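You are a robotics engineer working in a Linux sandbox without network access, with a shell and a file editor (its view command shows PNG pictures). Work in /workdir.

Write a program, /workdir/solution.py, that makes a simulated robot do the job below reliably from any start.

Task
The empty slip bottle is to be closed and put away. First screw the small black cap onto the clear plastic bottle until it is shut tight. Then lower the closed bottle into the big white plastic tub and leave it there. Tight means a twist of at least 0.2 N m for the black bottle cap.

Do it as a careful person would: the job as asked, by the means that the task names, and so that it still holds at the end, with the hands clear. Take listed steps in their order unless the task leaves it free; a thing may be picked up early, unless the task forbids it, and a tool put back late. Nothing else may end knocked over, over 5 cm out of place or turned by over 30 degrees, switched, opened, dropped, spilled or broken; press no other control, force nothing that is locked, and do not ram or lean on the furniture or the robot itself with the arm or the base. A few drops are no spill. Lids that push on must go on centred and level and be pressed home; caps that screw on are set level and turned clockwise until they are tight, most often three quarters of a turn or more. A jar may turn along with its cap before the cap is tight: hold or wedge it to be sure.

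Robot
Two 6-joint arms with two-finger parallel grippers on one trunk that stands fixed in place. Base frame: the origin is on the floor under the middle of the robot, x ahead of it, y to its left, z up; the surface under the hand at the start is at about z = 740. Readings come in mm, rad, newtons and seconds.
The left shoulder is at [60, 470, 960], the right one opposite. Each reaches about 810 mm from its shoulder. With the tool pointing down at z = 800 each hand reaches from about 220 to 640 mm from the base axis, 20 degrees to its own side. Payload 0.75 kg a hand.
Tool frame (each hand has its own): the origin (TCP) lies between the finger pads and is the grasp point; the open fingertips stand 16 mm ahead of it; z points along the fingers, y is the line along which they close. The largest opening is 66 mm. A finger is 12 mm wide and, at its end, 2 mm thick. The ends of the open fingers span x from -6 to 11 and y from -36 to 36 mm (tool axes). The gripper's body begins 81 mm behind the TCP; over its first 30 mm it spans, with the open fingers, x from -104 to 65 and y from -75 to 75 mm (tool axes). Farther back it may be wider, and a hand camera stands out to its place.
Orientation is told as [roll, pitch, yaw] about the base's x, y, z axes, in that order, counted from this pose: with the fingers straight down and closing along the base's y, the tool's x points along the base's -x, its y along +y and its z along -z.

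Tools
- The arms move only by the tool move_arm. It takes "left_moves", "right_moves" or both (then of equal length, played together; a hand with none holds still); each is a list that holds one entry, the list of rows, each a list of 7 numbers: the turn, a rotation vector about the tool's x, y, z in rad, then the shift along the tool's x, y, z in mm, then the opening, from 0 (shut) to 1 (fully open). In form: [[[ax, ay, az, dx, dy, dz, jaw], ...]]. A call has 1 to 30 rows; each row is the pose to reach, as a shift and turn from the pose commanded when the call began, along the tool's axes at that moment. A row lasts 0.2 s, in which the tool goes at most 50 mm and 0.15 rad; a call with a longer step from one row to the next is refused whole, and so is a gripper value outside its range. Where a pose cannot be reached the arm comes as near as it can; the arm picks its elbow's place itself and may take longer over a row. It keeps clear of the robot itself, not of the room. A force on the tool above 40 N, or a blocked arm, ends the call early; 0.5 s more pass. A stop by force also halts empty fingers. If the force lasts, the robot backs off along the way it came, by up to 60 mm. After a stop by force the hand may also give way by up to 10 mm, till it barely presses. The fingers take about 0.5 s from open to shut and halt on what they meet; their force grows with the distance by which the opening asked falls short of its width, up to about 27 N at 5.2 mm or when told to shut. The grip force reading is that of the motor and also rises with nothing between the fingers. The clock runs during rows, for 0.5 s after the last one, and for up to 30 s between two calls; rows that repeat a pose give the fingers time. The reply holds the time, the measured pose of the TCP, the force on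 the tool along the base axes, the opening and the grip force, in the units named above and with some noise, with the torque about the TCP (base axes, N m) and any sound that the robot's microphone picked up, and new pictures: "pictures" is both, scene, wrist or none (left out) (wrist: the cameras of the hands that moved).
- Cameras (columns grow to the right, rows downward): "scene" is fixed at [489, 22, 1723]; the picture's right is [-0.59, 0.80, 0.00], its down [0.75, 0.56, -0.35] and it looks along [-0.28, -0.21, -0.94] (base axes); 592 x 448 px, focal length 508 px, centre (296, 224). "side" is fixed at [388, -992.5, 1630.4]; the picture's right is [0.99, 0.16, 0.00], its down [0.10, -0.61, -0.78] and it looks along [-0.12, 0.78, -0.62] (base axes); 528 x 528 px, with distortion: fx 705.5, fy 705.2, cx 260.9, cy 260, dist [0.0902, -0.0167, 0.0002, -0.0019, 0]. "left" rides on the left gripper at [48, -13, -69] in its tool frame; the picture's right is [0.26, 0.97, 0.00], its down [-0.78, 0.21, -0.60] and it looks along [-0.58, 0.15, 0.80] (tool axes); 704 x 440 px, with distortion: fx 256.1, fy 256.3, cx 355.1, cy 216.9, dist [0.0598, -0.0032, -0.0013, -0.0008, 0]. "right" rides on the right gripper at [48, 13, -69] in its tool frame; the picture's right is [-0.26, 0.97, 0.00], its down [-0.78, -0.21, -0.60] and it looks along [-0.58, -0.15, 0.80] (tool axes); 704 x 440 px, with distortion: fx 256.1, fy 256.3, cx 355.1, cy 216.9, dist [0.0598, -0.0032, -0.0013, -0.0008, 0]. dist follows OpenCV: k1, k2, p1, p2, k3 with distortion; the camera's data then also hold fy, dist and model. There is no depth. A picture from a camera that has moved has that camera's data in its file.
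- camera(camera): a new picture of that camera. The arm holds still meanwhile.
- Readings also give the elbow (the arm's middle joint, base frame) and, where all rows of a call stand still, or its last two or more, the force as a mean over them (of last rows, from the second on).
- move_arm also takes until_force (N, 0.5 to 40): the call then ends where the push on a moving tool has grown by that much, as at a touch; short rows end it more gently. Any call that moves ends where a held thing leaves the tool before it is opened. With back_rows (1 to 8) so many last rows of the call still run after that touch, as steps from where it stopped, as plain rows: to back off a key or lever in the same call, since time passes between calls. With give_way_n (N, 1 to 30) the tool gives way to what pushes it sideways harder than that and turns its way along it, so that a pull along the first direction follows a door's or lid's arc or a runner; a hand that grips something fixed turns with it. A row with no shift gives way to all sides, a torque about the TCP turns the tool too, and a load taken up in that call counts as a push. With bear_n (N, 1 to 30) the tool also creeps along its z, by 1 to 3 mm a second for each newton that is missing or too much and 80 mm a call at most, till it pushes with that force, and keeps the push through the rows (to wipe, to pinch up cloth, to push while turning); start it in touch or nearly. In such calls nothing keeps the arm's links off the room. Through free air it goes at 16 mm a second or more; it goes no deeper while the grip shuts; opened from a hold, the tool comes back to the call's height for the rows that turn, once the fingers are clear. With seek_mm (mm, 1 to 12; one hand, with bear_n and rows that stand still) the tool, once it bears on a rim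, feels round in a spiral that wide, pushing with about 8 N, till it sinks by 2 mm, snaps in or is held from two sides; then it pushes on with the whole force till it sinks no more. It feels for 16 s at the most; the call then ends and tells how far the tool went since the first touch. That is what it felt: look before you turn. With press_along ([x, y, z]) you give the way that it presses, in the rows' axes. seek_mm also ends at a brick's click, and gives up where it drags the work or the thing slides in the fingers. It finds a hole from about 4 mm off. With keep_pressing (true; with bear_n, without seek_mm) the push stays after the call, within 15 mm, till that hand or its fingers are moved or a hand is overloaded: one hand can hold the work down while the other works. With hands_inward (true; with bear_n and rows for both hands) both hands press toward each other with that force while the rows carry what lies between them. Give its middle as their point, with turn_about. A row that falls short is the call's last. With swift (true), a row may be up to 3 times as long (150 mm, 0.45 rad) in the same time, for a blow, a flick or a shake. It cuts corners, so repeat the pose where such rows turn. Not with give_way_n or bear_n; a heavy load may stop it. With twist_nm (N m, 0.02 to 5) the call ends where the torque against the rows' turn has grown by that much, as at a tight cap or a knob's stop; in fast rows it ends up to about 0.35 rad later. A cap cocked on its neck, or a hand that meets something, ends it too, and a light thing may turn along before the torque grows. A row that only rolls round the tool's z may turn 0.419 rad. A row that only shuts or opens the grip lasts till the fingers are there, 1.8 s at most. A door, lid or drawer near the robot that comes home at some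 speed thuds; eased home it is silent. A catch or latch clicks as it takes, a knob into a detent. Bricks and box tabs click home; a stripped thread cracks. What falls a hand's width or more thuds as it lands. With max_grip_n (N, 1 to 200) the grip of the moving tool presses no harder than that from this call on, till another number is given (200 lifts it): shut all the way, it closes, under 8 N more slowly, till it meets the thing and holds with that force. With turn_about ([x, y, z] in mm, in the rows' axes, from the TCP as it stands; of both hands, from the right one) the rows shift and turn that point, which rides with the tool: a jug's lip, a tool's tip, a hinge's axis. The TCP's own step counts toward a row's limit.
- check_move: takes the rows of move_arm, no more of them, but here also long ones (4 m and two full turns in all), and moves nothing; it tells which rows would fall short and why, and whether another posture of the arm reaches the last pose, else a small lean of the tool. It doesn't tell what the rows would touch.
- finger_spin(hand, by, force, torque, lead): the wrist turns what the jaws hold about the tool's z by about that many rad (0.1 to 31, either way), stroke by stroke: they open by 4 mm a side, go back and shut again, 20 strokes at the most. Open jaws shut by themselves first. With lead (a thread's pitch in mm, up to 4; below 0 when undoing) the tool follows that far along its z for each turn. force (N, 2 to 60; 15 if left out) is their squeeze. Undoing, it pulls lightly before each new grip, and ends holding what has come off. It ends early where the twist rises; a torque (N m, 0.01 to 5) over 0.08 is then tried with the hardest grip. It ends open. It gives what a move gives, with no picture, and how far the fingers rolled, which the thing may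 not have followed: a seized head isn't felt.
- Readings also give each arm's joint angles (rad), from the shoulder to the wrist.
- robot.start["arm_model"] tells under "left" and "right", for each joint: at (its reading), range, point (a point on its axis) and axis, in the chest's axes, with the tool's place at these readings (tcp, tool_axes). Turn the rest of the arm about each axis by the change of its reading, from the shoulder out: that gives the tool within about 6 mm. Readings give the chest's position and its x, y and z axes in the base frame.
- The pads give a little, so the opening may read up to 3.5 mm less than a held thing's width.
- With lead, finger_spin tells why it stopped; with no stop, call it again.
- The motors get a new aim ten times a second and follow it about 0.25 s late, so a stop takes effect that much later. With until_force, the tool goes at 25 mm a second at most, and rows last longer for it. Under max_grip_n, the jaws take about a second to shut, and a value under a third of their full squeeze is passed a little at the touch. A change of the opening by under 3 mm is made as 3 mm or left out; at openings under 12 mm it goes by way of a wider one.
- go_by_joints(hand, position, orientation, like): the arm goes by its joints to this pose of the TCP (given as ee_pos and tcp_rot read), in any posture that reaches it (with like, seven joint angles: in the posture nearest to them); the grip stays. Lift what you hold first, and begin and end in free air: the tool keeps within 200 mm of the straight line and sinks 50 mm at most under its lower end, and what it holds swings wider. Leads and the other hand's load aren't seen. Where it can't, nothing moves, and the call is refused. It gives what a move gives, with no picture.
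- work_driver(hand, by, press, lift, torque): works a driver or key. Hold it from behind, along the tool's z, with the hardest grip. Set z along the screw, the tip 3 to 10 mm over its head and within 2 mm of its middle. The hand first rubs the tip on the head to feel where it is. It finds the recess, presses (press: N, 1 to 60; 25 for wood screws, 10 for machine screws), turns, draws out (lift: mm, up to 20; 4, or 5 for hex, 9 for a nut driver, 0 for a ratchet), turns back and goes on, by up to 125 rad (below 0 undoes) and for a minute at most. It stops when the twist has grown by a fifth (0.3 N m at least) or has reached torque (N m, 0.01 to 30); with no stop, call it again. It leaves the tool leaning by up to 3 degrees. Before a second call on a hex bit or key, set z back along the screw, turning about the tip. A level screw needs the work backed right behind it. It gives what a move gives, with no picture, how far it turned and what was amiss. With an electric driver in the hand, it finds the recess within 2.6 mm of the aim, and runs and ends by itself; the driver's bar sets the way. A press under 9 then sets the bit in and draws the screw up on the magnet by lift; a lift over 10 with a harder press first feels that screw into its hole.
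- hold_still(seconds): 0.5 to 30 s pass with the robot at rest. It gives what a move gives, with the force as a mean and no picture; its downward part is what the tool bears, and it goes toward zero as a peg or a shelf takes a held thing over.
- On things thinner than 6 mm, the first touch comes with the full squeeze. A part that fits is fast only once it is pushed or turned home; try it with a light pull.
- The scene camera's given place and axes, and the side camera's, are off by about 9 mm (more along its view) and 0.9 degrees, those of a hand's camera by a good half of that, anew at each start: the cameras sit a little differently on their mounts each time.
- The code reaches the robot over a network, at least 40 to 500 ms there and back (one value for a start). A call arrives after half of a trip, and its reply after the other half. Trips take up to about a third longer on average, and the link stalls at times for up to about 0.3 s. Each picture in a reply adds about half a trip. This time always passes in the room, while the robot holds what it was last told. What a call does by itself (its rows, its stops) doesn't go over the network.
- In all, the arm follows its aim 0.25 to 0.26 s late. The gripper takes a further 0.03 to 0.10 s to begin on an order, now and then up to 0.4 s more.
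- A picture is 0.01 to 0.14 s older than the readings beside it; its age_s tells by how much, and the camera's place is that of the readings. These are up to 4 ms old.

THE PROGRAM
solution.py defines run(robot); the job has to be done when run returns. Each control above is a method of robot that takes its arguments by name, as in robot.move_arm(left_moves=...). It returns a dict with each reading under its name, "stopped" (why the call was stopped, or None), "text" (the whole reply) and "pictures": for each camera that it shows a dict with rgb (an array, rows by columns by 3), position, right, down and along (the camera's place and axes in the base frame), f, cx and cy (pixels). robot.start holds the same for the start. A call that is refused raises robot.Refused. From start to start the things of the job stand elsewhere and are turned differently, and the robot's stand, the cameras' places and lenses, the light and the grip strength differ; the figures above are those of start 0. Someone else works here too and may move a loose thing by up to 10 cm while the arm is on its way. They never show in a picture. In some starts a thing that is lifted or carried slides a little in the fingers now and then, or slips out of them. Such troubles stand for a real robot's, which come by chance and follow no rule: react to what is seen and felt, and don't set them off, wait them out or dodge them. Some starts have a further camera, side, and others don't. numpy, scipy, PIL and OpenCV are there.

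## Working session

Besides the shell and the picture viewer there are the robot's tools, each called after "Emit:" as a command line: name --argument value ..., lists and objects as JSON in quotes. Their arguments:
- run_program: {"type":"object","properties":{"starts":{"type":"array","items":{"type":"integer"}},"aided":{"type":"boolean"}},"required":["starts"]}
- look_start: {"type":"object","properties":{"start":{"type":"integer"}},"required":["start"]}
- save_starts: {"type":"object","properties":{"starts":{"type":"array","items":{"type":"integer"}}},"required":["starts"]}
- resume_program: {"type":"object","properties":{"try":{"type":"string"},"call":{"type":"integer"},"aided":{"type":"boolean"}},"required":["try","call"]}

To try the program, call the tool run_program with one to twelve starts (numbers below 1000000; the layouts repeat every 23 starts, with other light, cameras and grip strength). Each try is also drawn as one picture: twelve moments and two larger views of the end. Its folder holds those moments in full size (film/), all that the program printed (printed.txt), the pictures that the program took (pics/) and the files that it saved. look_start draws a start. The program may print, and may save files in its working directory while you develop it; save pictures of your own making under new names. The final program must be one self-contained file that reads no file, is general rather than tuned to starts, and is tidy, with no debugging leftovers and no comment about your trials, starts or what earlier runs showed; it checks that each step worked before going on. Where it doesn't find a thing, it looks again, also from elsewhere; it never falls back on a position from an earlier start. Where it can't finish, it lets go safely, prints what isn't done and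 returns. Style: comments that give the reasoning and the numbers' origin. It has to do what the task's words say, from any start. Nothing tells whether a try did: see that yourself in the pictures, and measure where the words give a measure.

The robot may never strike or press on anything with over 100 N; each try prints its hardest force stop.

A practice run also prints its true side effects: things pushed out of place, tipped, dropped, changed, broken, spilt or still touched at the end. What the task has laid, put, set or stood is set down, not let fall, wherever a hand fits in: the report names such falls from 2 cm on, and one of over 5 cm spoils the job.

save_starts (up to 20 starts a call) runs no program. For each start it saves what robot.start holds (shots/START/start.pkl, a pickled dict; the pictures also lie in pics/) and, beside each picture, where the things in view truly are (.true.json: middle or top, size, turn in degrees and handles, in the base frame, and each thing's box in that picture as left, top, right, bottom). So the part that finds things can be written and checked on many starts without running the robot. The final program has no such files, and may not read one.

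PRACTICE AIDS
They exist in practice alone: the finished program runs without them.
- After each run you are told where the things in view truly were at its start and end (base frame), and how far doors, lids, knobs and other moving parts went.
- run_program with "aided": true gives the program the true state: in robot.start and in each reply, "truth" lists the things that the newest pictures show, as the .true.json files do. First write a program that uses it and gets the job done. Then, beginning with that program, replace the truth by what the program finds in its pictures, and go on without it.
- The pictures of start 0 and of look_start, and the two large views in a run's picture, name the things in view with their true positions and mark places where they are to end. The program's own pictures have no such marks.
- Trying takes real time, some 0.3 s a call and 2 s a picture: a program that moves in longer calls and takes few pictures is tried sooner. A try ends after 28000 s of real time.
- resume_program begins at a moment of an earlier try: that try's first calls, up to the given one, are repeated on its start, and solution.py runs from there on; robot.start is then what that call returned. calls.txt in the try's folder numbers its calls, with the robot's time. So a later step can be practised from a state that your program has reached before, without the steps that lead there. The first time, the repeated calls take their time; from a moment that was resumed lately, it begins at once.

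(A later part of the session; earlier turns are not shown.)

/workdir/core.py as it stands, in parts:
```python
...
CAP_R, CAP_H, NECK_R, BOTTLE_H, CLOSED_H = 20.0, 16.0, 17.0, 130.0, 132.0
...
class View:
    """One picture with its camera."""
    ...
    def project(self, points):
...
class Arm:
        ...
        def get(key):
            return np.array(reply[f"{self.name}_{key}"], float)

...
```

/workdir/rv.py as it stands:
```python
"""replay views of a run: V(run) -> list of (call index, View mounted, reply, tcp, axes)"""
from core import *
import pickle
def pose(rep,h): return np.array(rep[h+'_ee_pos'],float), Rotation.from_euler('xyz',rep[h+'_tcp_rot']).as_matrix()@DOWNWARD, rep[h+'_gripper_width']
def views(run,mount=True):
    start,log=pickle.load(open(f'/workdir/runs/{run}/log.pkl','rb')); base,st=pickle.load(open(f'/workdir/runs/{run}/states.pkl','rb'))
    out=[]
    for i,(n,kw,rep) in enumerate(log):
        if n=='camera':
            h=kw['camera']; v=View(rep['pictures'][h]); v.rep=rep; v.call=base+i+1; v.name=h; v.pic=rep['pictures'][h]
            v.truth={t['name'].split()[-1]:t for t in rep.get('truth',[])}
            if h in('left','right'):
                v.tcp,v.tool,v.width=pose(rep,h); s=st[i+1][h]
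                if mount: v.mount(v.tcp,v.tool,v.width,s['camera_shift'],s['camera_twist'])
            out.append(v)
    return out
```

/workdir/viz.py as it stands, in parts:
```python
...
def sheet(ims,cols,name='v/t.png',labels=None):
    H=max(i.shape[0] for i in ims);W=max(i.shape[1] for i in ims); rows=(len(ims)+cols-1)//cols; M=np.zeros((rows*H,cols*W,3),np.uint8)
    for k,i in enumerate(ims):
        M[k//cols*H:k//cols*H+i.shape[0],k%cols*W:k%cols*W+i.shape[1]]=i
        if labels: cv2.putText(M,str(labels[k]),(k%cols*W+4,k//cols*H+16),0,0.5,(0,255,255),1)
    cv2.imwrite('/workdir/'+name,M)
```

```bash
cd /workdir && cat > t1.py <<'E'
import pickle,numpy as np
np.set_printoptions(linewidth=200,suppress=True,precision=1)
for run in ('011_start18',):
    s,log=pickle.load(open(f'runs/{run}/log.pkl','rb')); _,st=pickle.load(open(f'runs/{run}/states.pkl','rb'))
    J=[0,1,3,4,5,6]; q0=np.array(log[8][2]['left_joint angles'])[J]
    for i,(n,kw,r) in enumerate(log[:58]):
        q=np.array(r['left_joint angles'])[J]
        print(i+1,(q-q0)*1e3,'off',(st[i+1]['left']['command']-q)*1e3,r['left_ee_pos'],r['left_tcp_rot'])
E
python3 t1.py
```

```text
1 [  37. -207. -134.    0.  340. 1070.] off [ 0.3 -1.6  0.6 -0.8 -0.1 -0.7] [283.8, 61.2, 1084.8] [0.012, 0.005, -0.002]
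2 [  -5.   -3. -199.    0.  178.    2.] off [ -1.   16.4 -13.4  -0.8   2.3  -4.8] [330.8, 20.6, 1001.6] [0.0, -0.009, -1.028]
3 [-2. -7. -2.  0.  0.  0.] off [ 2.5 14.6  1.3 -0.8  3.7 -2.8] [328.7, 22.0, 945.0] [0.0, 0.005, -1.033]
4 [-2. -7.  0.  0. -2.  0.] off [ 2.5 14.6 -0.7 -0.8  5.7 -2.8] [328.5, 21.9, 944.3] [0.0, 0.007, -1.033]
5 [-2. -5.  0.  0. -2.  0.] off [ 2.5 12.6 -0.7 -0.8  5.7 -2.8] [328.4, 22.0, 943.9] [0.0, 0.007, -1.033]
6 [-2. -5.  2.  0. -2.  0.] off [ 2.5 12.6 -2.7 -0.8  5.7 -2.8] [328.2, 22.2, 943.4] [0.0, 0.009, -1.033]
7 [-2. -5.  2.  0. -2.  0.] off [ 2.5 12.6 -2.7 -0.8  5.7 -2.8] [328.0, 21.9, 942.4] [0.0, 0.01, -1.033]
8 [-2. -3.  2.  0. -2.  0.] off [ 2.5 10.6 -2.7 -0.8  5.7 -2.8] [327.7, 22.3, 941.7] [0.0, 0.012, -1.033]
9 [0. 0. 0. 0. 0. 0.] off [ 2.  11.6  2.3  0.7  5.2 -1.3] [327.5, 22.4, 940.8] [0.0, 0.016, -1.035]
10 [0. 0. 4. 0. 0. 0.] off [ 3.5 15.6  1.3  2.2  6.7  0.2] [326.6, 22.1, 940.4] [0.0, 0.018, -1.035]
11 [4. 6. 4. 0. 5. 4.] off [ 1.  13.6  4.3  3.7  3.2 -2.3] [324.5, 22.3, 937.6] [0.0, 0.028, -1.035]
12 [ 4. 11.  4.  5.  7.  4.] off [ 2.5 12.6  7.3  0.2  2.7 -0.8] [323.1, 22.3, 935.1] [-0.005, 0.035, -1.035]
13 [ 4. 14.  4.  5.  9.  4.] off [ 4.  13.6 10.3  1.7  2.2  0.7] [322.7, 22.7, 932.4] [-0.005, 0.042, -1.035]
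14 [ 5. 18.  7.  5. 10.  4.] off [ 4.5 13.6 10.3  3.2  2.7  2.2] [321.5, 23.4, 929.9] [-0.005, 0.051, -1.035]
15 [ 9. 19. 10.  5. 10.  7.] off [ 2.  16.6 10.3  4.7  4.2  0.7] [319.6, 23.4, 927.4] [-0.005, 0.056, -1.036]
16 [ 9. 25. 14. 10. 10.  7.] off [ 3.5 14.6  9.3  1.2  5.7  2.2] [318.0, 23.6, 924.3] [-0.01, 0.064, -1.035]
17 [12. 33. 14. 10. 17.  9.] off [-1.   2.6  6.3 -0.3 -2.8 -1.3] [316.3, 24.7, 920.1] [-0.011, 0.08, -1.037]
18 [12. 33. 14. 10. 19.  9.] off [-2.5 -1.4  3.3 -1.8 -6.3 -2.8] [316.2, 24.8, 920.0] [-0.011, 0.08, -1.037]
19 [12. 33. 14. 10. 19.  9.] off [-4.  -5.4  0.3 -3.3 -7.8 -4.3] [316.2, 24.7, 919.9] [-0.011, 0.08, -1.037]
20 [11. 33. 14. 10. 17.  7.] off [-4.5 -9.4 -2.7 -4.8 -7.3 -3.8] [316.6, 24.8, 919.9] [-0.011, 0.08, -1.037]
21 [ 7. 33. 12. 10. 16.  4.] off [ -2.  -13.4  -3.7  -6.3  -7.8  -2.3] [318.4, 24.8, 920.4] [-0.01, 0.077, -1.037]
22 [ 7. 33.  4. 10. 16.  2.] off [ -3.5 -17.4   1.3  -7.8  -9.3  -1.8] [319.8, 23.4, 922.3] [-0.011, 0.068, -1.039]
23 [ 7. 33. -5.  2. 17.  2.] off [ -5.  -21.4   7.3  -1.3 -11.8  -3.3] [322.3, 22.3, 925.3] [-0.002, 0.059, -1.038]
24 [ 4. 33. -7.  2. 14. -1.] off [ -3.5 -25.4   6.3  -2.8 -10.3  -1.8] [324.0, 22.7, 925.3] [-0.004, 0.056, -1.039]
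25 [ 4. 33. -7.  2. 10. -1.] off [ -5.  -29.4   3.3  -4.3  -7.8  -3.3] [324.7, 22.1, 925.5] [-0.004, 0.052, -1.04]
26 [ 0. 33. -7.  2. 10. -5.] off [ -2.5 -33.4   0.3  -5.8  -9.3  -0.8] [325.9, 22.7, 925.7] [-0.004, 0.053, -1.038]
27 [  0.  33. -10.   3.   9.  -5.] off [ -4.  -37.4   0.3  -8.3  -9.8  -2.3] [326.8, 22.0, 927.0] [-0.004, 0.046, -1.038]
28 [ -2.  25. -10.  -3.   2.  -7.] off [ -3.5 -33.4  -2.7  -3.8  -4.3  -1.8] [329.5, 21.5, 930.9] [0.003, 0.031, -1.039]
29 [ -3.  21. -10.  -5.   2.  -7.] off [ -4.  -33.4  -5.7  -3.3  -5.8  -3.3] [330.0, 21.4, 932.7] [0.005, 0.028, -1.038]
30 [ -7.  16. -12.  -5.  -2. -10.] off [ -1.5 -32.4  -6.7  -4.8  -3.3  -1.8] [332.5, 21.8, 936.5] [0.005, 0.016, -1.039]
31 [ -8.  14. -16.  -5.  -2. -10.] off [ -2.  -34.4  -5.7  -6.3  -4.8  -3.3] [333.5, 21.2, 938.1] [0.005, 0.011, -1.037]
32 [ -8.  14. -26.  -5.   2. -12.] off [ -3.5 -38.4   1.3  -7.8 -10.3  -2.8] [334.8, 20.1, 941.1] [0.005, 0.004, -1.037]
33 [-10.   7. -26. -12.  -4. -12.] off [ -3.  -35.4  -1.7  -2.3  -5.8  -4.3] [337.1, 20.1, 944.8] [0.012, -0.007, -1.037]
34 [-12.   7. -33. -12.  -2. -14.] off [ -2.5 -39.4   2.3  -3.8  -9.3  -3.8] [338.2, 19.7, 947.1] [0.012, -0.012, -1.037]
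35 [-14.   0. -35. -12.  -5. -15.] off [  1.  -28.4   7.3  -2.3  -4.8  -1.3] [340.1, 19.6, 950.7] [0.012, -0.025, -1.037]
36 [-14.  -1. -31. -12.  -7. -15.] off [  2.5 -23.4   6.3  -0.8  -1.3   0.2] [340.0, 19.8, 950.9] [0.012, -0.026, -1.037]
37 [-14.  -1. -24. -12.  -9. -15.] off [  4.  -19.4   2.3   0.7   2.2   1.7] [339.2, 20.8, 949.5] [0.012, -0.021, -1.037]
38 [-12.  -1. -26. -12.  -5. -14.] off [  3.5 -15.4   7.3   2.2  -0.3   2.2] [338.7, 20.9, 949.6] [0.012, -0.019, -1.035]
39 [-12.  -3. -14.  -7. -12. -12.] off [ 5.  -9.4 -1.7 -1.3  8.2  1.7] [336.2, 20.9, 946.6] [0.007, -0.014, -1.035]
40 [-10.  -3. -14.  -7.  -7.  -8.] off [ 4.5 -5.4  1.3  0.2  4.7 -0.8] [335.3, 21.6, 946.6] [0.007, -0.009, -1.033]
41 [ -8.  -3. -14.  -7.  -7.  -7.] off [ 4.  -1.4  4.3  1.7  6.2 -0.3] [334.8, 21.4, 946.6] [0.007, -0.009, -1.033]
42 [ -5.  -3. -12.  -7.  -5.  -3.] off [ 2.5  2.6  5.3  3.2  5.7 -2.8] [333.2, 20.6, 946.5] [0.007, -0.007, -1.033]
43 [ -5.  -3. -12.  -2.  -4.  -3.] off [ 4.   6.6  8.3 -0.3  6.2 -1.3] [331.5, 20.4, 946.6] [0.002, -0.004, -1.031]
44 [ -3.  -3. -12.   0.   5.  -5.] off [ 3.5 10.6 11.3 -0.8 -1.3  2.2] [330.0, 21.5, 946.3] [0.0, 0.005, -1.035]
45 [ -2.   2. -12.  -2.  10.  -1.] off [ 4.   9.6 14.3  2.7 -4.8 -0.3] [328.6, 21.9, 943.3] [0.002, 0.014, -1.035]
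46 [ 2.  2. -3. -2.  5.  0.] off [ 1.5 13.6  8.3  4.2  1.7  0.2] [326.7, 21.9, 941.2] [0.002, 0.018, -1.035]
47 [ 4.  7. -3. -2.  9.  4.] off [ 1.  12.6 11.3  5.7 -0.8 -2.3] [325.2, 21.7, 938.6] [0.002, 0.026, -1.035]
48 [5. 9. 0. 5. 9. 4.] off [ 1.5 14.6 11.3  0.2  0.7 -0.8] [323.4, 21.6, 936.1] [-0.005, 0.031, -1.035]
49 [ 5. 16.  2.  5.  9.  5.] off [ 3.  11.6 12.3  1.7  2.2 -0.3] [322.5, 21.8, 932.3] [-0.005, 0.04, -1.035]
50 [ 7. 19.  4.  5. 12.  5.] off [ 2.5 12.6 13.3  3.2  0.7  1.2] [321.2, 22.4, 929.5] [-0.005, 0.051, -1.037]
51 [ 7. 21.  7. 10. 12.  5.] off [ 4.  14.6 13.3 -0.3  2.2  2.7] [319.7, 22.8, 927.5] [-0.009, 0.056, -1.035]
52 [ 9. 28. 10.  9. 16.  7.] off [ 3.5 11.6 13.3  2.2 -0.3  2.2] [318.0, 23.7, 923.8] [-0.009, 0.068, -1.037]
53 [12. 30. 14.  9. 16.  9.] off [ 0.5  9.6  9.3  2.2 -0.3  0.2] [316.4, 23.8, 921.9] [-0.009, 0.073, -1.037]
54 [12. 30. 14.  9. 16.  9.] off [ 0.5  9.6  9.3  2.2 -0.3  0.2] [316.2, 23.9, 921.5] [-0.009, 0.075, -1.037]
55 [12. 30. 16.  9. 16.  9.] off [ 0.5  9.6  7.3  2.2 -0.3  0.2] [316.0, 24.1, 920.8] [-0.009, 0.077, -1.037]
56 [14. 32. 16.  9. 17.  9.] off [-19.5 -40.4 -28.7 -15.8 -19.3 -17.8] [315.5, 24.2, 919.7] [-0.009, 0.08, -1.037]
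57 [ -2.  30. -16.  -2.  10.  -5.] off [ -3.5 -38.4   3.3  -4.8 -12.3  -3.8] [328.5, 21.8, 929.9] [0.0, 0.038, -1.039]
58 [ -2.  26. -17.  -2.   9.  -7.] off [14.5 13.6 40.3 13.2  6.7 16.2] [329.5, 21.1, 932.1] [0.002, 0.032, -1.038]
```

```bash
cd /workdir
python3 - <<'E'
import pickle,numpy as np
np.set_printoptions(linewidth=200,suppress=True,precision=2)
for s in range(0,40,1):
    d=pickle.load(open(f'/workdir/shots/{s}/start.pkl','rb')); P=d['pictures']
    print(s,np.round(P['scene']['position']),P['scene']['rgb'].shape[:2],round(P['scene']['f']),'|',np.round(P['side']['position']),P['side']['rgb'].shape[:2],round(P['side']['f']),'|',round(P['left']['f']),d['left_ee_pos'],d['right_ee_pos'],d['left_tcp_rot'][2],d['right_tcp_rot'][2])
E
OMP_NUM_THREADS=1 python3 ev1.py left,right "range(0,23,2)" | cut -c1-260
```

```text
0 [ 489.   22. 1723.] (448, 592) 508 | [ 388. -992. 1630.] (528, 528) 706 | 256 [280.6, 74.0, 1091.4] [306.4, -178.1, 1119.1] -0.002 0.0
1 [  17.  -61. 1728.] (448, 592) 615 | [ 985.  472. 1608.] (528, 528) 706 | 256 [333.8, 118.8, 1056.1] [319.2, -154.3, 1055.5] 0.0 0.002
2 [ 539.   14. 1717.] (448, 592) 615 | [1036. -524. 1640.] (528, 528) 706 | 256 [339.4, 244.9, 1088.7] [284.2, -59.8, 1092.9] -0.002 0.002
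3 [ 517.   43. 2118.] (448, 592) 615 | [ 946.  525. 1737.] (528, 528) 706 | 256 [276.3, 89.7, 1081.9] [310.7, -170.5, 1107.2] -0.002 0.0
4 [ 392.   28. 1770.] (448, 592) 615 | [ 840.  356. 1395.] (528, 528) 535 | 256 [333.3, 121.6, 1056.2] [303.5, -182.8, 1111.9] 0.0 0.0
5 [ 392. -222. 1884.] (448, 592) 615 | [ 906.  332. 2040.] (528, 528) 612 | 256 [396.4, 470.9, 1072.6] [383.1, -375.7, 1077.6] 0.0 0.003
6 [ 546.  -88. 2169.] (448, 592) 615 | [ 719.  313. 1654.] (528, 528) 493 | 256 [287.4, 42.4, 1054.8] [306.3, -178.1, 1119.1] 0.0 0.002
7 [ 329. -207. 1852.] (448, 592) 615 | [ 749.  474. 1468.] (528, 528) 476 | 256 [282.6, 65.1, 1055.1] [315.6, -275.0, 1124.9] -0.001 0.0
8 [ 420.   41. 1770.] (448, 592) 615 | [ 872. -443. 1480.] (528, 528) 602 | 256 [280.8, 73.0, 1054.6] [360.7, -212.9, 1057.1] 0.0 0.002
9 [ 319.   14. 1774.] (448, 592) 615 | [ 911. -171. 1418.] (528, 528) 666 | 256 [311.5, 168.0, 1056.1] [329.9, -130.0, 1055.0] -0.002 -0.002
10 [ 386.   32. 1775.] (448, 592) 547 | [ 942. -315. 1396.] (528, 528) 624 | 256 [303.1, 184.3, 1126.5] [272.9, -97.3, 1056.0] -0.002 0.002
11 [ 179.   13. 1818.] (448, 592) 501 | [ 866. -516. 1944.] (528, 528) 706 | 256 [332.3, 123.5, 1055.2] [354.5, -221.0, 1056.2] -0.002 0.002
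12 [ 462.  -32. 1790.] (448, 592) 615 | [1086. -366. 1849.] (528, 528) 706 | 256 [280.7, 72.8, 1055.3] [317.3, -158.3, 1056.1] -0.002 0.0
13 [ 151.  116. 2072.] (448, 592) 615 | [ 735.    7. 1532.] (528, 528) 640 | 256 [342.8, 239.6, 1085.1] [286.3, -44.4, 1055.0] -0.002 0.002
14 [ 405.   59. 1794.] (448, 592) 615 | [1101.  506. 1592.] (528, 528) 706 | 256 [267.6, 113.2, 1105.6] [266.1, -116.4, 1083.1] 0.0 0.0
15 [ 337. -176. 1800.] (448, 592) 550 | [1206.  122. 1663.] (528, 528) 706 | 256 [289.2, 24.5, 1054.6] [289.6, -302.2, 1114.9] -0.002 0.0
16 [ 547.   -2. 1778.] (448, 592) 615 | [ 783.  549. 1893.] (528, 528) 706 | 256 [327.8, 136.0, 1055.2] [261.1, -126.7, 1110.4] 0.0 0.0
17 [ 453. -291. 2166.] (448, 592) 614 | [ 979. -472. 1923.] (528, 528) 706 | 256 [286.4, 45.1, 1055.0] [290.6, -203.8, 1144.5] 0.0 0.002
18 [ 462.   46. 1730.] (448, 592) 579 | [-123. -414. 1584.] (528, 528) 706 | 256 [283.9, 61.2, 1084.9] [311.8, -167.5, 1057.0] -0.002 0.002
19 [ 468.  197. 1691.] (448, 592) 489 | [ 253. -580. 1489.] (528, 528) 607 | 256 [268.0, 111.6, 1107.1] [279.5, -77.0, 1055.4] -0.002 0.0
20 [ 426.   88. 2094.] (448, 592) 615 | [ 688. -406. 1535.] (528, 528) 596 | 256 [277.6, 85.1, 1096.6] [315.3, -161.2, 1056.2] -0.002 0.0
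21 [ 536.  -12. 1769.] (448, 592) 615 | [ 895. -644. 1783.] (528, 528) 706 | 256 [323.3, 145.3, 1055.6] [275.5, -91.3, 1054.7] -0.002 0.0
22 [ 472.  206. 2120.] (448, 592) 615 | [ 606. -674. 1435.] (528, 528) 641 | 256 [332.5, 123.4, 1054.6] [298.8, -190.3, 1108.7] 0.0 0.002
23 [ 265.  113. 2096.] (448, 592) 615 | [ 694.  384. 1426.] (528, 528) 572 | 256 [283.7, 59.5, 1054.9] [362.2, -209.6, 1056.5] -0.002 0.0
24 [ 418.  126. 2076.] (448, 592) 615 | [ 851.  591. 1643.] (528, 528) 706 | 256 [277.6, 83.8, 1055.7] [308.7, -174.5, 1093.1] 0.0 0.0
25 [ 522.  116. 1719.] (448, 592) 492 | [1174. -365. 1600.] (528, 528) 706 | 256 [352.8, 225.7, 1057.0] [275.6, -91.5, 1055.1] 0.0 0.002
26 [ 601.  -54. 1737.] (448, 592) 615 | [ 267. -737. 1428.] (528, 528) 706 | 256 [282.8, 64.2, 1055.6] [287.6, -206.7, 1142.3] -0.004 0.002
27 [ 522.  -76. 1752.] (448, 592) 615 | [ 848.  340. 1402.] (528, 528) 536 | 256 [275.9, 91.4, 1088.6] [314.6, -162.7, 1056.0] 0.0 0.0
28 [  12. -187. 2251.] (448, 592) 615 | [ 876.  297. 1604.] (528, 528) 402 | 256 [396.2, 470.7, 1077.1] [360.2, -334.6, 1081.9] 0.0 0.0
29 [ 518.   86. 1805.] (448, 592) 615 | [ 896. -376. 1569.] (528, 528) 555 | 256 [287.5, 38.0, 1054.5] [339.7, -244.3, 1056.7] 0.0 0.002
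30 [ 342.  -34. 1850.] (448, 592) 588 | [ 922.  160. 1584.] (528, 528) 475 | 256 [289.1, 24.2, 1054.1] [313.9, -276.7, 1119.2] -0.002 0.0
31 [ 507.  105. 2106.] (448, 592) 615 | [ 661.  333. 1568.] (528, 528) 559 | 256 [283.8, 59.1, 1054.4] [348.3, -232.0, 1057.1] 0.0 0.002
32 [ 126.  136. 1732.] (448, 592) 521 | [ 457. -679. 1395.] (528, 528) 706 | 256 [327.7, 134.7, 1055.7] [276.8, -87.6, 1054.8] -0.003 0.002
33 [ 566.  129. 1732.] (448, 592) 615 | [ 885. -361. 1438.] (528, 528) 640 | 256 [260.6, 128.0, 1092.8] [278.0, -81.7, 1055.6] 0.0 0.002
34 [ 670. -355. 2091.] (448, 592) 615 | [ 797.  337. 1534.] (528, 528) 509 | 256 [286.4, 47.7, 1054.8] [310.6, -170.0, 1097.8] 0.0 0.002
35 [ 330.   34. 1787.] (448, 592) 615 | [ 881.  294. 1490.] (528, 528) 522 | 256 [278.5, 80.4, 1055.1] [394.3, -288.7, 1083.3] -0.002 0.0
36 [ 544.   63. 2033.] (448, 592) 615 | [ 864.   76. 1368.] (528, 528) 673 | 256 [293.5, 197.9, 1104.1] [284.8, -54.0, 1055.2] -0.002 0.0
37 [ 498. -131. 1775.] (448, 592) 450 | [ 659. -635. 1402.] (528, 528) 617 | 256 [309.1, 173.5, 1094.6] [277.9, -82.6, 1055.5] 0.0 0.002
38 [ 405.  -60. 2147.] (448, 592) 615 | [ 831. -179. 1594.] (528, 528) 606 | 256 [289.2, 24.3, 1054.8] [305.3, -286.9, 1107.7] -0.002 0.0
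39 [ 279.  -72. 1795.] (448, 592) 615 | [ 683.  395. 1590.] (528, 528) 523 | 256 [277.9, 84.5, 1055.4] [299.0, -190.4, 1094.4] -0.002 0.0
 0 | left [1.4 2.2 1.2] 0.91 | tle #0 0.76/1.0 e28 bad 0.30 | cap #0 0.88/1.0 e27 bad 0.56 | tub MISS            bad 0.47 | right [-2.5  0.7  6.1] 0.73 | tle #0 0.97/0.5 e23 bad 0.32 | cap #0 0.77/1.0 e24 bad 0.39 | tub #0 0.76/0.9 e 7 bad 0.30
 2 | left [ 3.6 -0.   0.7] 0.87 | tle #0 0.77/0.8 e31 bad 0.42 | cap #0 0.54/1.0 e33 bad 0.35 | tub #0 0.89/0.2 e32 bad 0.26 | right [ 5.7  3.4 -8.6] 0.91 | tle MISS            bad 0.46 | cap #0 0.81/1.0 e39 bad 0.31 | tub #0 0.64/0.9 e34 bad 0.43
 4 | left [-1.3 -5.4  1.6] 0.92 | tle #0 0.90/0.9 e 5 bad 0.38 | cap #0 0.78/1.0 e 3 bad 0.42 | tub #0 0.65/0.4 e16 bad 0.40 | right [-1.  -1.9  3.9] 0.71 | tle #0 0.91/1.0 e10 bad 0.47 | cap #0 0.65/0.8 e18 bad 0.55 | tub #0 0.69/1.0 e 8 bad 0.31
 6 | left [1.8 0.6 0.4] 0.76 | tle #0 0.79/1.0 e 7 bad 0.54 | cap #0 0.82/1.0 e 9 bad 0.54 | tub MISS            bad 0.39 | right [1.6 3.4 1.6] 0.85 | tle #0 0.90/1.0 e 8 bad 0.44 | cap #0 0.79/1.0 e16 bad 0.76 | tub #0 0.65/1.0 e15 bad 0.33
 8 | left [-0.8 -4.2 -1. ] 0.91 | tle #0 0.84/0.7 e32 bad 0.40 | cap #0 0.77/1.0 e22 bad 0.43 | tub #2 0.64/0.3 e48 bad 0.43 | right [-0.6  0.6  7.4] 0.87 | tle #0 0.82/1.0 e10 bad 0.37 | cap #0 0.58/1.0 e13 bad 0.43 | tub #0 0.70/1.0 e 3 bad 0.39
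10 | left [ 2.  -1.5 -2.4] 0.94 | tle #0 0.66/0.6 e 3 bad 0.38 | cap #0 0.82/1.0 e14 bad 0.46 | tub #0 0.69/0.4 e15 bad 0.28 | right [-1.8  4.1 16.8] 0.76 | tle MISS            bad 0.65 | cap #0 0.67/1.0 e18 bad 0.52 | tub #0 0.60/1.0 e18 bad 0.39
12 | left [  6.8  -1.2 -12.3] 0.95 | tle #0 0.67/0.4 e19 bad 0.37 | cap #0 0.89/1.0 e18 bad 0.46 | tub MISS            bad 0.43 | right [-3.6 -2.7  4.5] 0.82 | tle #0 0.81/0.4 e18 bad 0.51 | cap #0 0.73/1.0 e20 bad 0.45 | tub #0 0.62/0.9 e19 bad 0.35
14 | left [10.9  0.9 -7.2] 0.94 | tle #0 0.80/1.0 e24 bad 0.53 | cap #0 0.84/1.0 e23 bad 0.70 | tub #0 0.63/0.5 e14 bad 0.35 | right [-6.8  0.9  2.8] 0.76 | tle #2 0.95/0.2 e19 bad 0.42 | cap MISS            bad 0.38 | tub #0 0.74/1.0 e 7 bad 0.26
16 | left [ 3.8  3.1 -4.5] 0.86 | tle #0 0.81/1.0 e11 bad 0.46 | cap #0 0.83/1.0 e 7 bad 0.43 | tub #3 0.70/0.2 e15 bad 0.35 | right [-2.6  3.3  1.3] 0.72 | tle #0 0.94/0.9 e14 bad 0.45 | cap #1 0.72/1.0 e19 bad 0.74 | tub #0 0.59/1.0 e 4 bad 0.33
18 | left [ 0.3 -6.3 -4.9] 0.88 | tle #0 0.87/1.0 e22 bad 0.43 | cap #0 0.80/1.0 e25 bad 0.56 | tub #0 0.71/0.5 e22 bad 0.36 | right [ 5.3  4.2 -7.3] 0.89 | tle #0 0.92/0.7 e17 bad 0.46 | cap #0 0.68/1.0 e15 bad 0.48 | tub #0 0.76/1.0 e20 bad 0.23
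20 | left [ 3.6 -0.6 -7.4] 0.91 | tle #0 0.88/1.0 e18 bad 0.48 | cap #0 0.86/1.0 e14 bad 0.71 | tub #0 0.60/0.5 e22 bad 0.37 | right [-4.9  6.7  5.4] 0.88 | tle #0 0.93/0.6 e14 bad 0.49 | cap #0 0.79/0.6 e25 bad 0.43 | tub #0 0.68/0.9 e14 bad 0.34
22 | left [-1.2  0.4  3.6] 0.87 | tle #1 0.89/0.3 e25 bad 0.40 | cap #0 0.77/1.0 e29 bad 0.41 | tub MISS            bad 0.49 | right [-6.4  5.2  1.3] 0.69 | tle #1 0.91/0.2 e 7 bad 0.33 | cap #0 0.79/1.0 e15 bad 0.43 | tub #0 0.67/0.9 e 5 bad 0.39
40.57729768753052
```

```bash
cd /workdir && cat > t1.py <<'E'
from rv import *; from viz import *
ims=[]
for s,h in ((0,'right'),(26,'right'),(32,'right'),(19,'right'),(4,'left'),(9,'right')):
    d=pickle.load(open(f'shots/{s}/start.pkl','rb')); v=View(d['pictures']['side']); p,R,w=pose(d,h)
    P=lambda q: v.project(np.array(q,float)@R.T+p)
    c=P([[-15,0,-70]])[0].astype(int); S=3; x0,y0=max(0,c[0]-80),max(0,c[1]-80)
    im=(255*(v.rgb[:,:,::-1]/255.)**0.5).astype(np.uint8); cr=cv2.resize(im[y0:y0+160,x0:x0+150],None,fx=S,fy=S,interpolation=cv2.INTER_CUBIC)
    def poly(q,col): cv2.polylines(cr,[((P(q)-[x0,y0]+.5)*S).astype(np.int32)],True,col,1)
    for z,col in((-81,(0,255,0)),(-111,(0,0,255))): poly([[-104,-75,z],[65,-75,z],[65,75,z],[-104,75,z]],col)
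    poly([[-104,0,-81],[65,0,-81]],(255,255,0)); poly([[0,-33,17],[0,33,17]],(255,0,255)); poly([[48,13,-69],[48,-13,-69]],(0,255,255))
    ims.append(cr)
sheet(ims,3)
E
python3 t1.py
```

```text
(no output)
```

View /workdir/v/t.png

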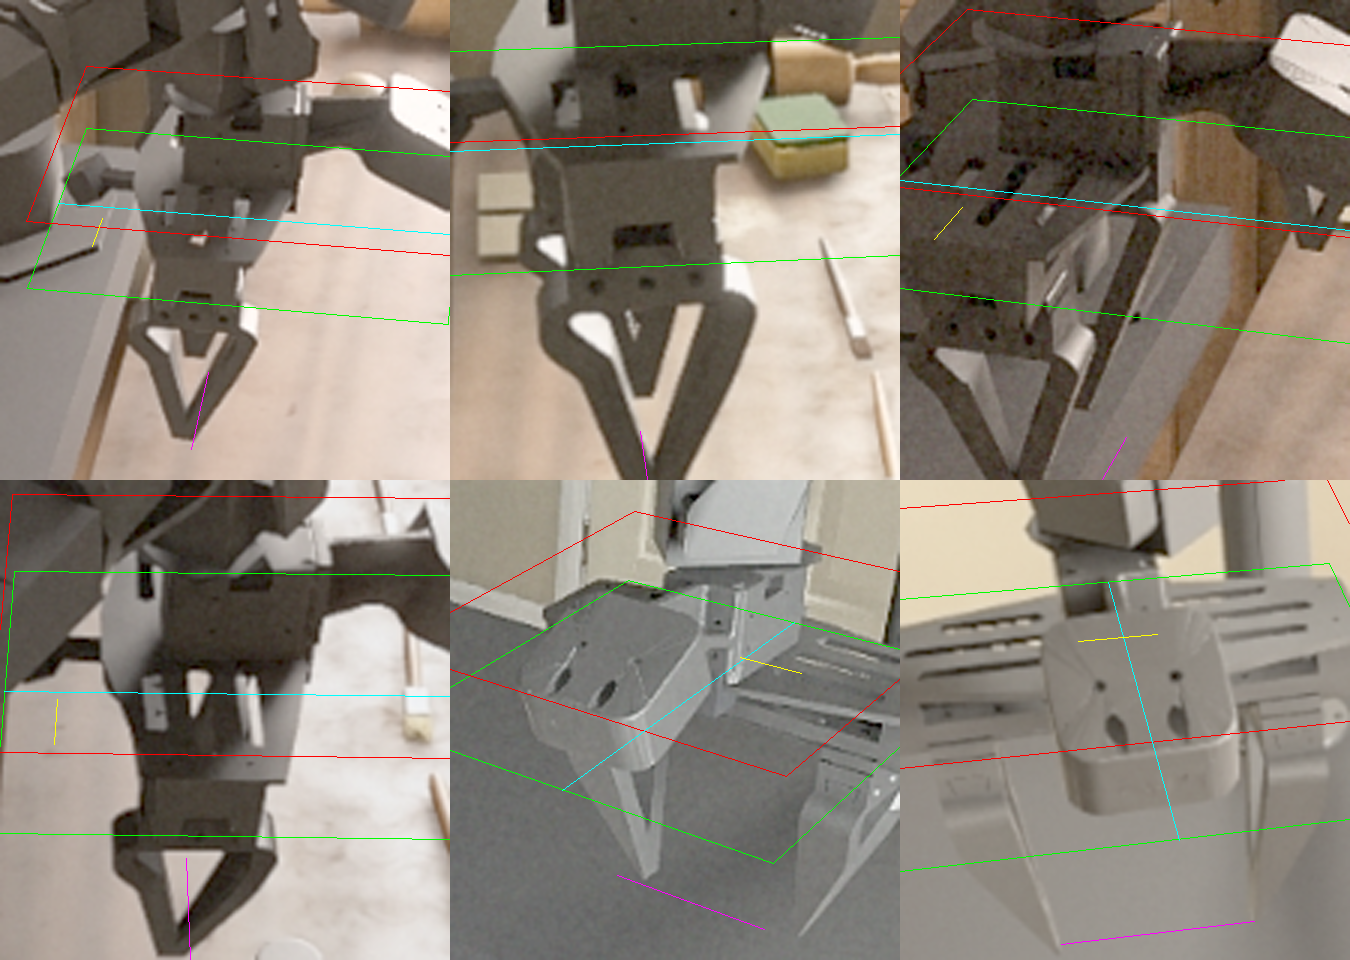

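```bash
cd /workdir && cat > t1.py <<'E'
import pickle,numpy as np
L=pickle.load(open('runs/003_start0/log.pkl','rb'))
if isinstance(L,tuple): L=L[1]
for i,e in enumerate(L):
    r=e[-1] if isinstance(e,(tuple,list)) else e
    if not isinstance(r,dict): print(type(e),e); break
    T={t['name'].split()[-1]:t['centre'] for t in r.get('truth',[])}
    print(i+1,e[0] if isinstance(e,(tuple,list)) else '',r.get('clock'),r.get('left_ee_pos'),r.get('left_gripper_width'),r.get('right_ee_pos'),T.get('bottle'),T.get('cap'))
E
python3 t1.py | head -40; ls runs/003_start0
```

```text
1 go 1.7 [361.8, 139.4, 949.9] 66.0 [306.1, -177.7, 1119.2] [438.0, 55.0, 804.0] [360.0, 140.0, 747.0]
2 go 2.6 [361.1, 140.6, 947.7] 66.0 [306.1, -177.7, 1119.2] [438.0, 55.0, 804.0] [360.0, 140.0, 747.0]
3 go 3.5 [360.6, 140.5, 947.5] 66.0 [306.4, -178.0, 1119.3] [438.0, 55.0, 804.0] [360.0, 140.0, 747.0]
4 cam left  None None None None [438.0, 55.0, 804.0] [360.0, 140.0, 747.0]
5 go 4.9 [433.4, 55.8, 957.8] 66.0 [306.5, -178.1, 1119.4] [438.0, 55.0, 804.0] [360.0, 140.0, 747.0]
6 go 5.7 [435.1, 53.2, 949.8] 66.0 [306.5, -178.1, 1119.5] [438.0, 55.0, 804.0] [360.0, 140.0, 747.0]
7 cam left  None None None None [438.0, 55.0, 804.0] [360.0, 140.0, 747.0]
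8 go 7.0 [440.1, 51.6, 908.1] 66.0 [306.5, -178.1, 1119.5] [483.0, 49.0, 804.0] [360.0, 140.0, 747.0]
9 go 8.0 [438.5, 56.7, 895.5] 66.0 [306.5, -178.1, 1119.6] [506.0, 47.0, 804.0] [360.0, 140.0, 747.0]
10 cam left  None None None None [506.0, 47.0, 804.0] [360.0, 140.0, 747.0]
11 cam side  None None None None [506.0, 47.0, 804.0] [360.0, 140.0, 747.0]
12 cam scene  None None None None [506.0, 47.0, 804.0] [360.0, 140.0, 747.0]
13 go 9.9 [353.0, 54.5, 893.6] 66.0 [306.5, -177.8, 1119.6] [506.0, 47.0, 804.0] [360.0, 140.0, 747.0]
14 go 10.7 [346.9, 56.8, 906.3] 66.0 [306.5, -177.8, 1119.6] [506.0, 47.0, 804.0] [360.0, 140.0, 747.0]
15 cam left  None None None None [506.0, 47.0, 804.0] [360.0, 140.0, 747.0]
16 go 12.1 [358.7, 156.6, 908.6] 66.0 [306.5, -177.8, 1119.6] [506.0, 47.0, 804.0] [360.0, 140.0, 747.0]
17 go 13.0 [359.1, 161.1, 907.3] 66.0 [306.5, -177.8, 1119.7] [506.0, 47.0, 804.0] [360.0, 140.0, 747.0]
18 cam left  None None None None [506.0, 47.0, 804.0] [360.0, 140.0, 747.0]
19 go 14.5 [360.6, 141.3, 810.3] 66.0 [306.5, -177.8, 1119.7] [506.0, 47.0, 804.0] [360.0, 140.0, 747.0]
20 go 15.4 [358.8, 141.6, 797.6] 66.0 [306.5, -177.8, 1119.7] [506.0, 47.0, 804.0] [360.0, 140.0, 747.0]
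21 cam left  None None None None [506.0, 47.0, 804.0] [360.0, 140.0, 747.0]
22 grip 16.6 [359.0, 141.1, 797.2] 40.9 [306.5, -177.8, 1119.7] [506.0, 47.0, 804.0] [360.0, 140.0, 747.0]
23 cam left  None None None None [506.0, 47.0, 804.0] [360.0, 140.0, 747.0]
24 grip 17.8 [358.9, 140.9, 797.2] 20.1 [306.5, -177.8, 1119.6] [506.0, 47.0, 804.0] [360.0, 140.0, 747.0]
25 cam left  None None None None [506.0, 47.0, 804.0] [360.0, 140.0, 747.0]
26 grip 19.1 [358.9, 140.7, 797.2] 0.0 [306.5, -177.8, 1119.6] [506.0, 47.0, 804.0] [360.0, 140.0, 747.0]
27 cam left  None None None None [506.0, 47.0, 804.0] [360.0, 140.0, 747.0]
28 grip 20.5 [358.9, 140.4, 797.2] 65.7 [306.5, -177.8, 1119.6] [506.0, 47.0, 804.0] [360.0, 140.0, 747.0]
29 cam left  None None None None [506.0, 47.0, 804.0] [360.0, 140.0, 747.0]
calls.txt
film
film.png
log.pkl
pics
printed.txt
solution.py
```

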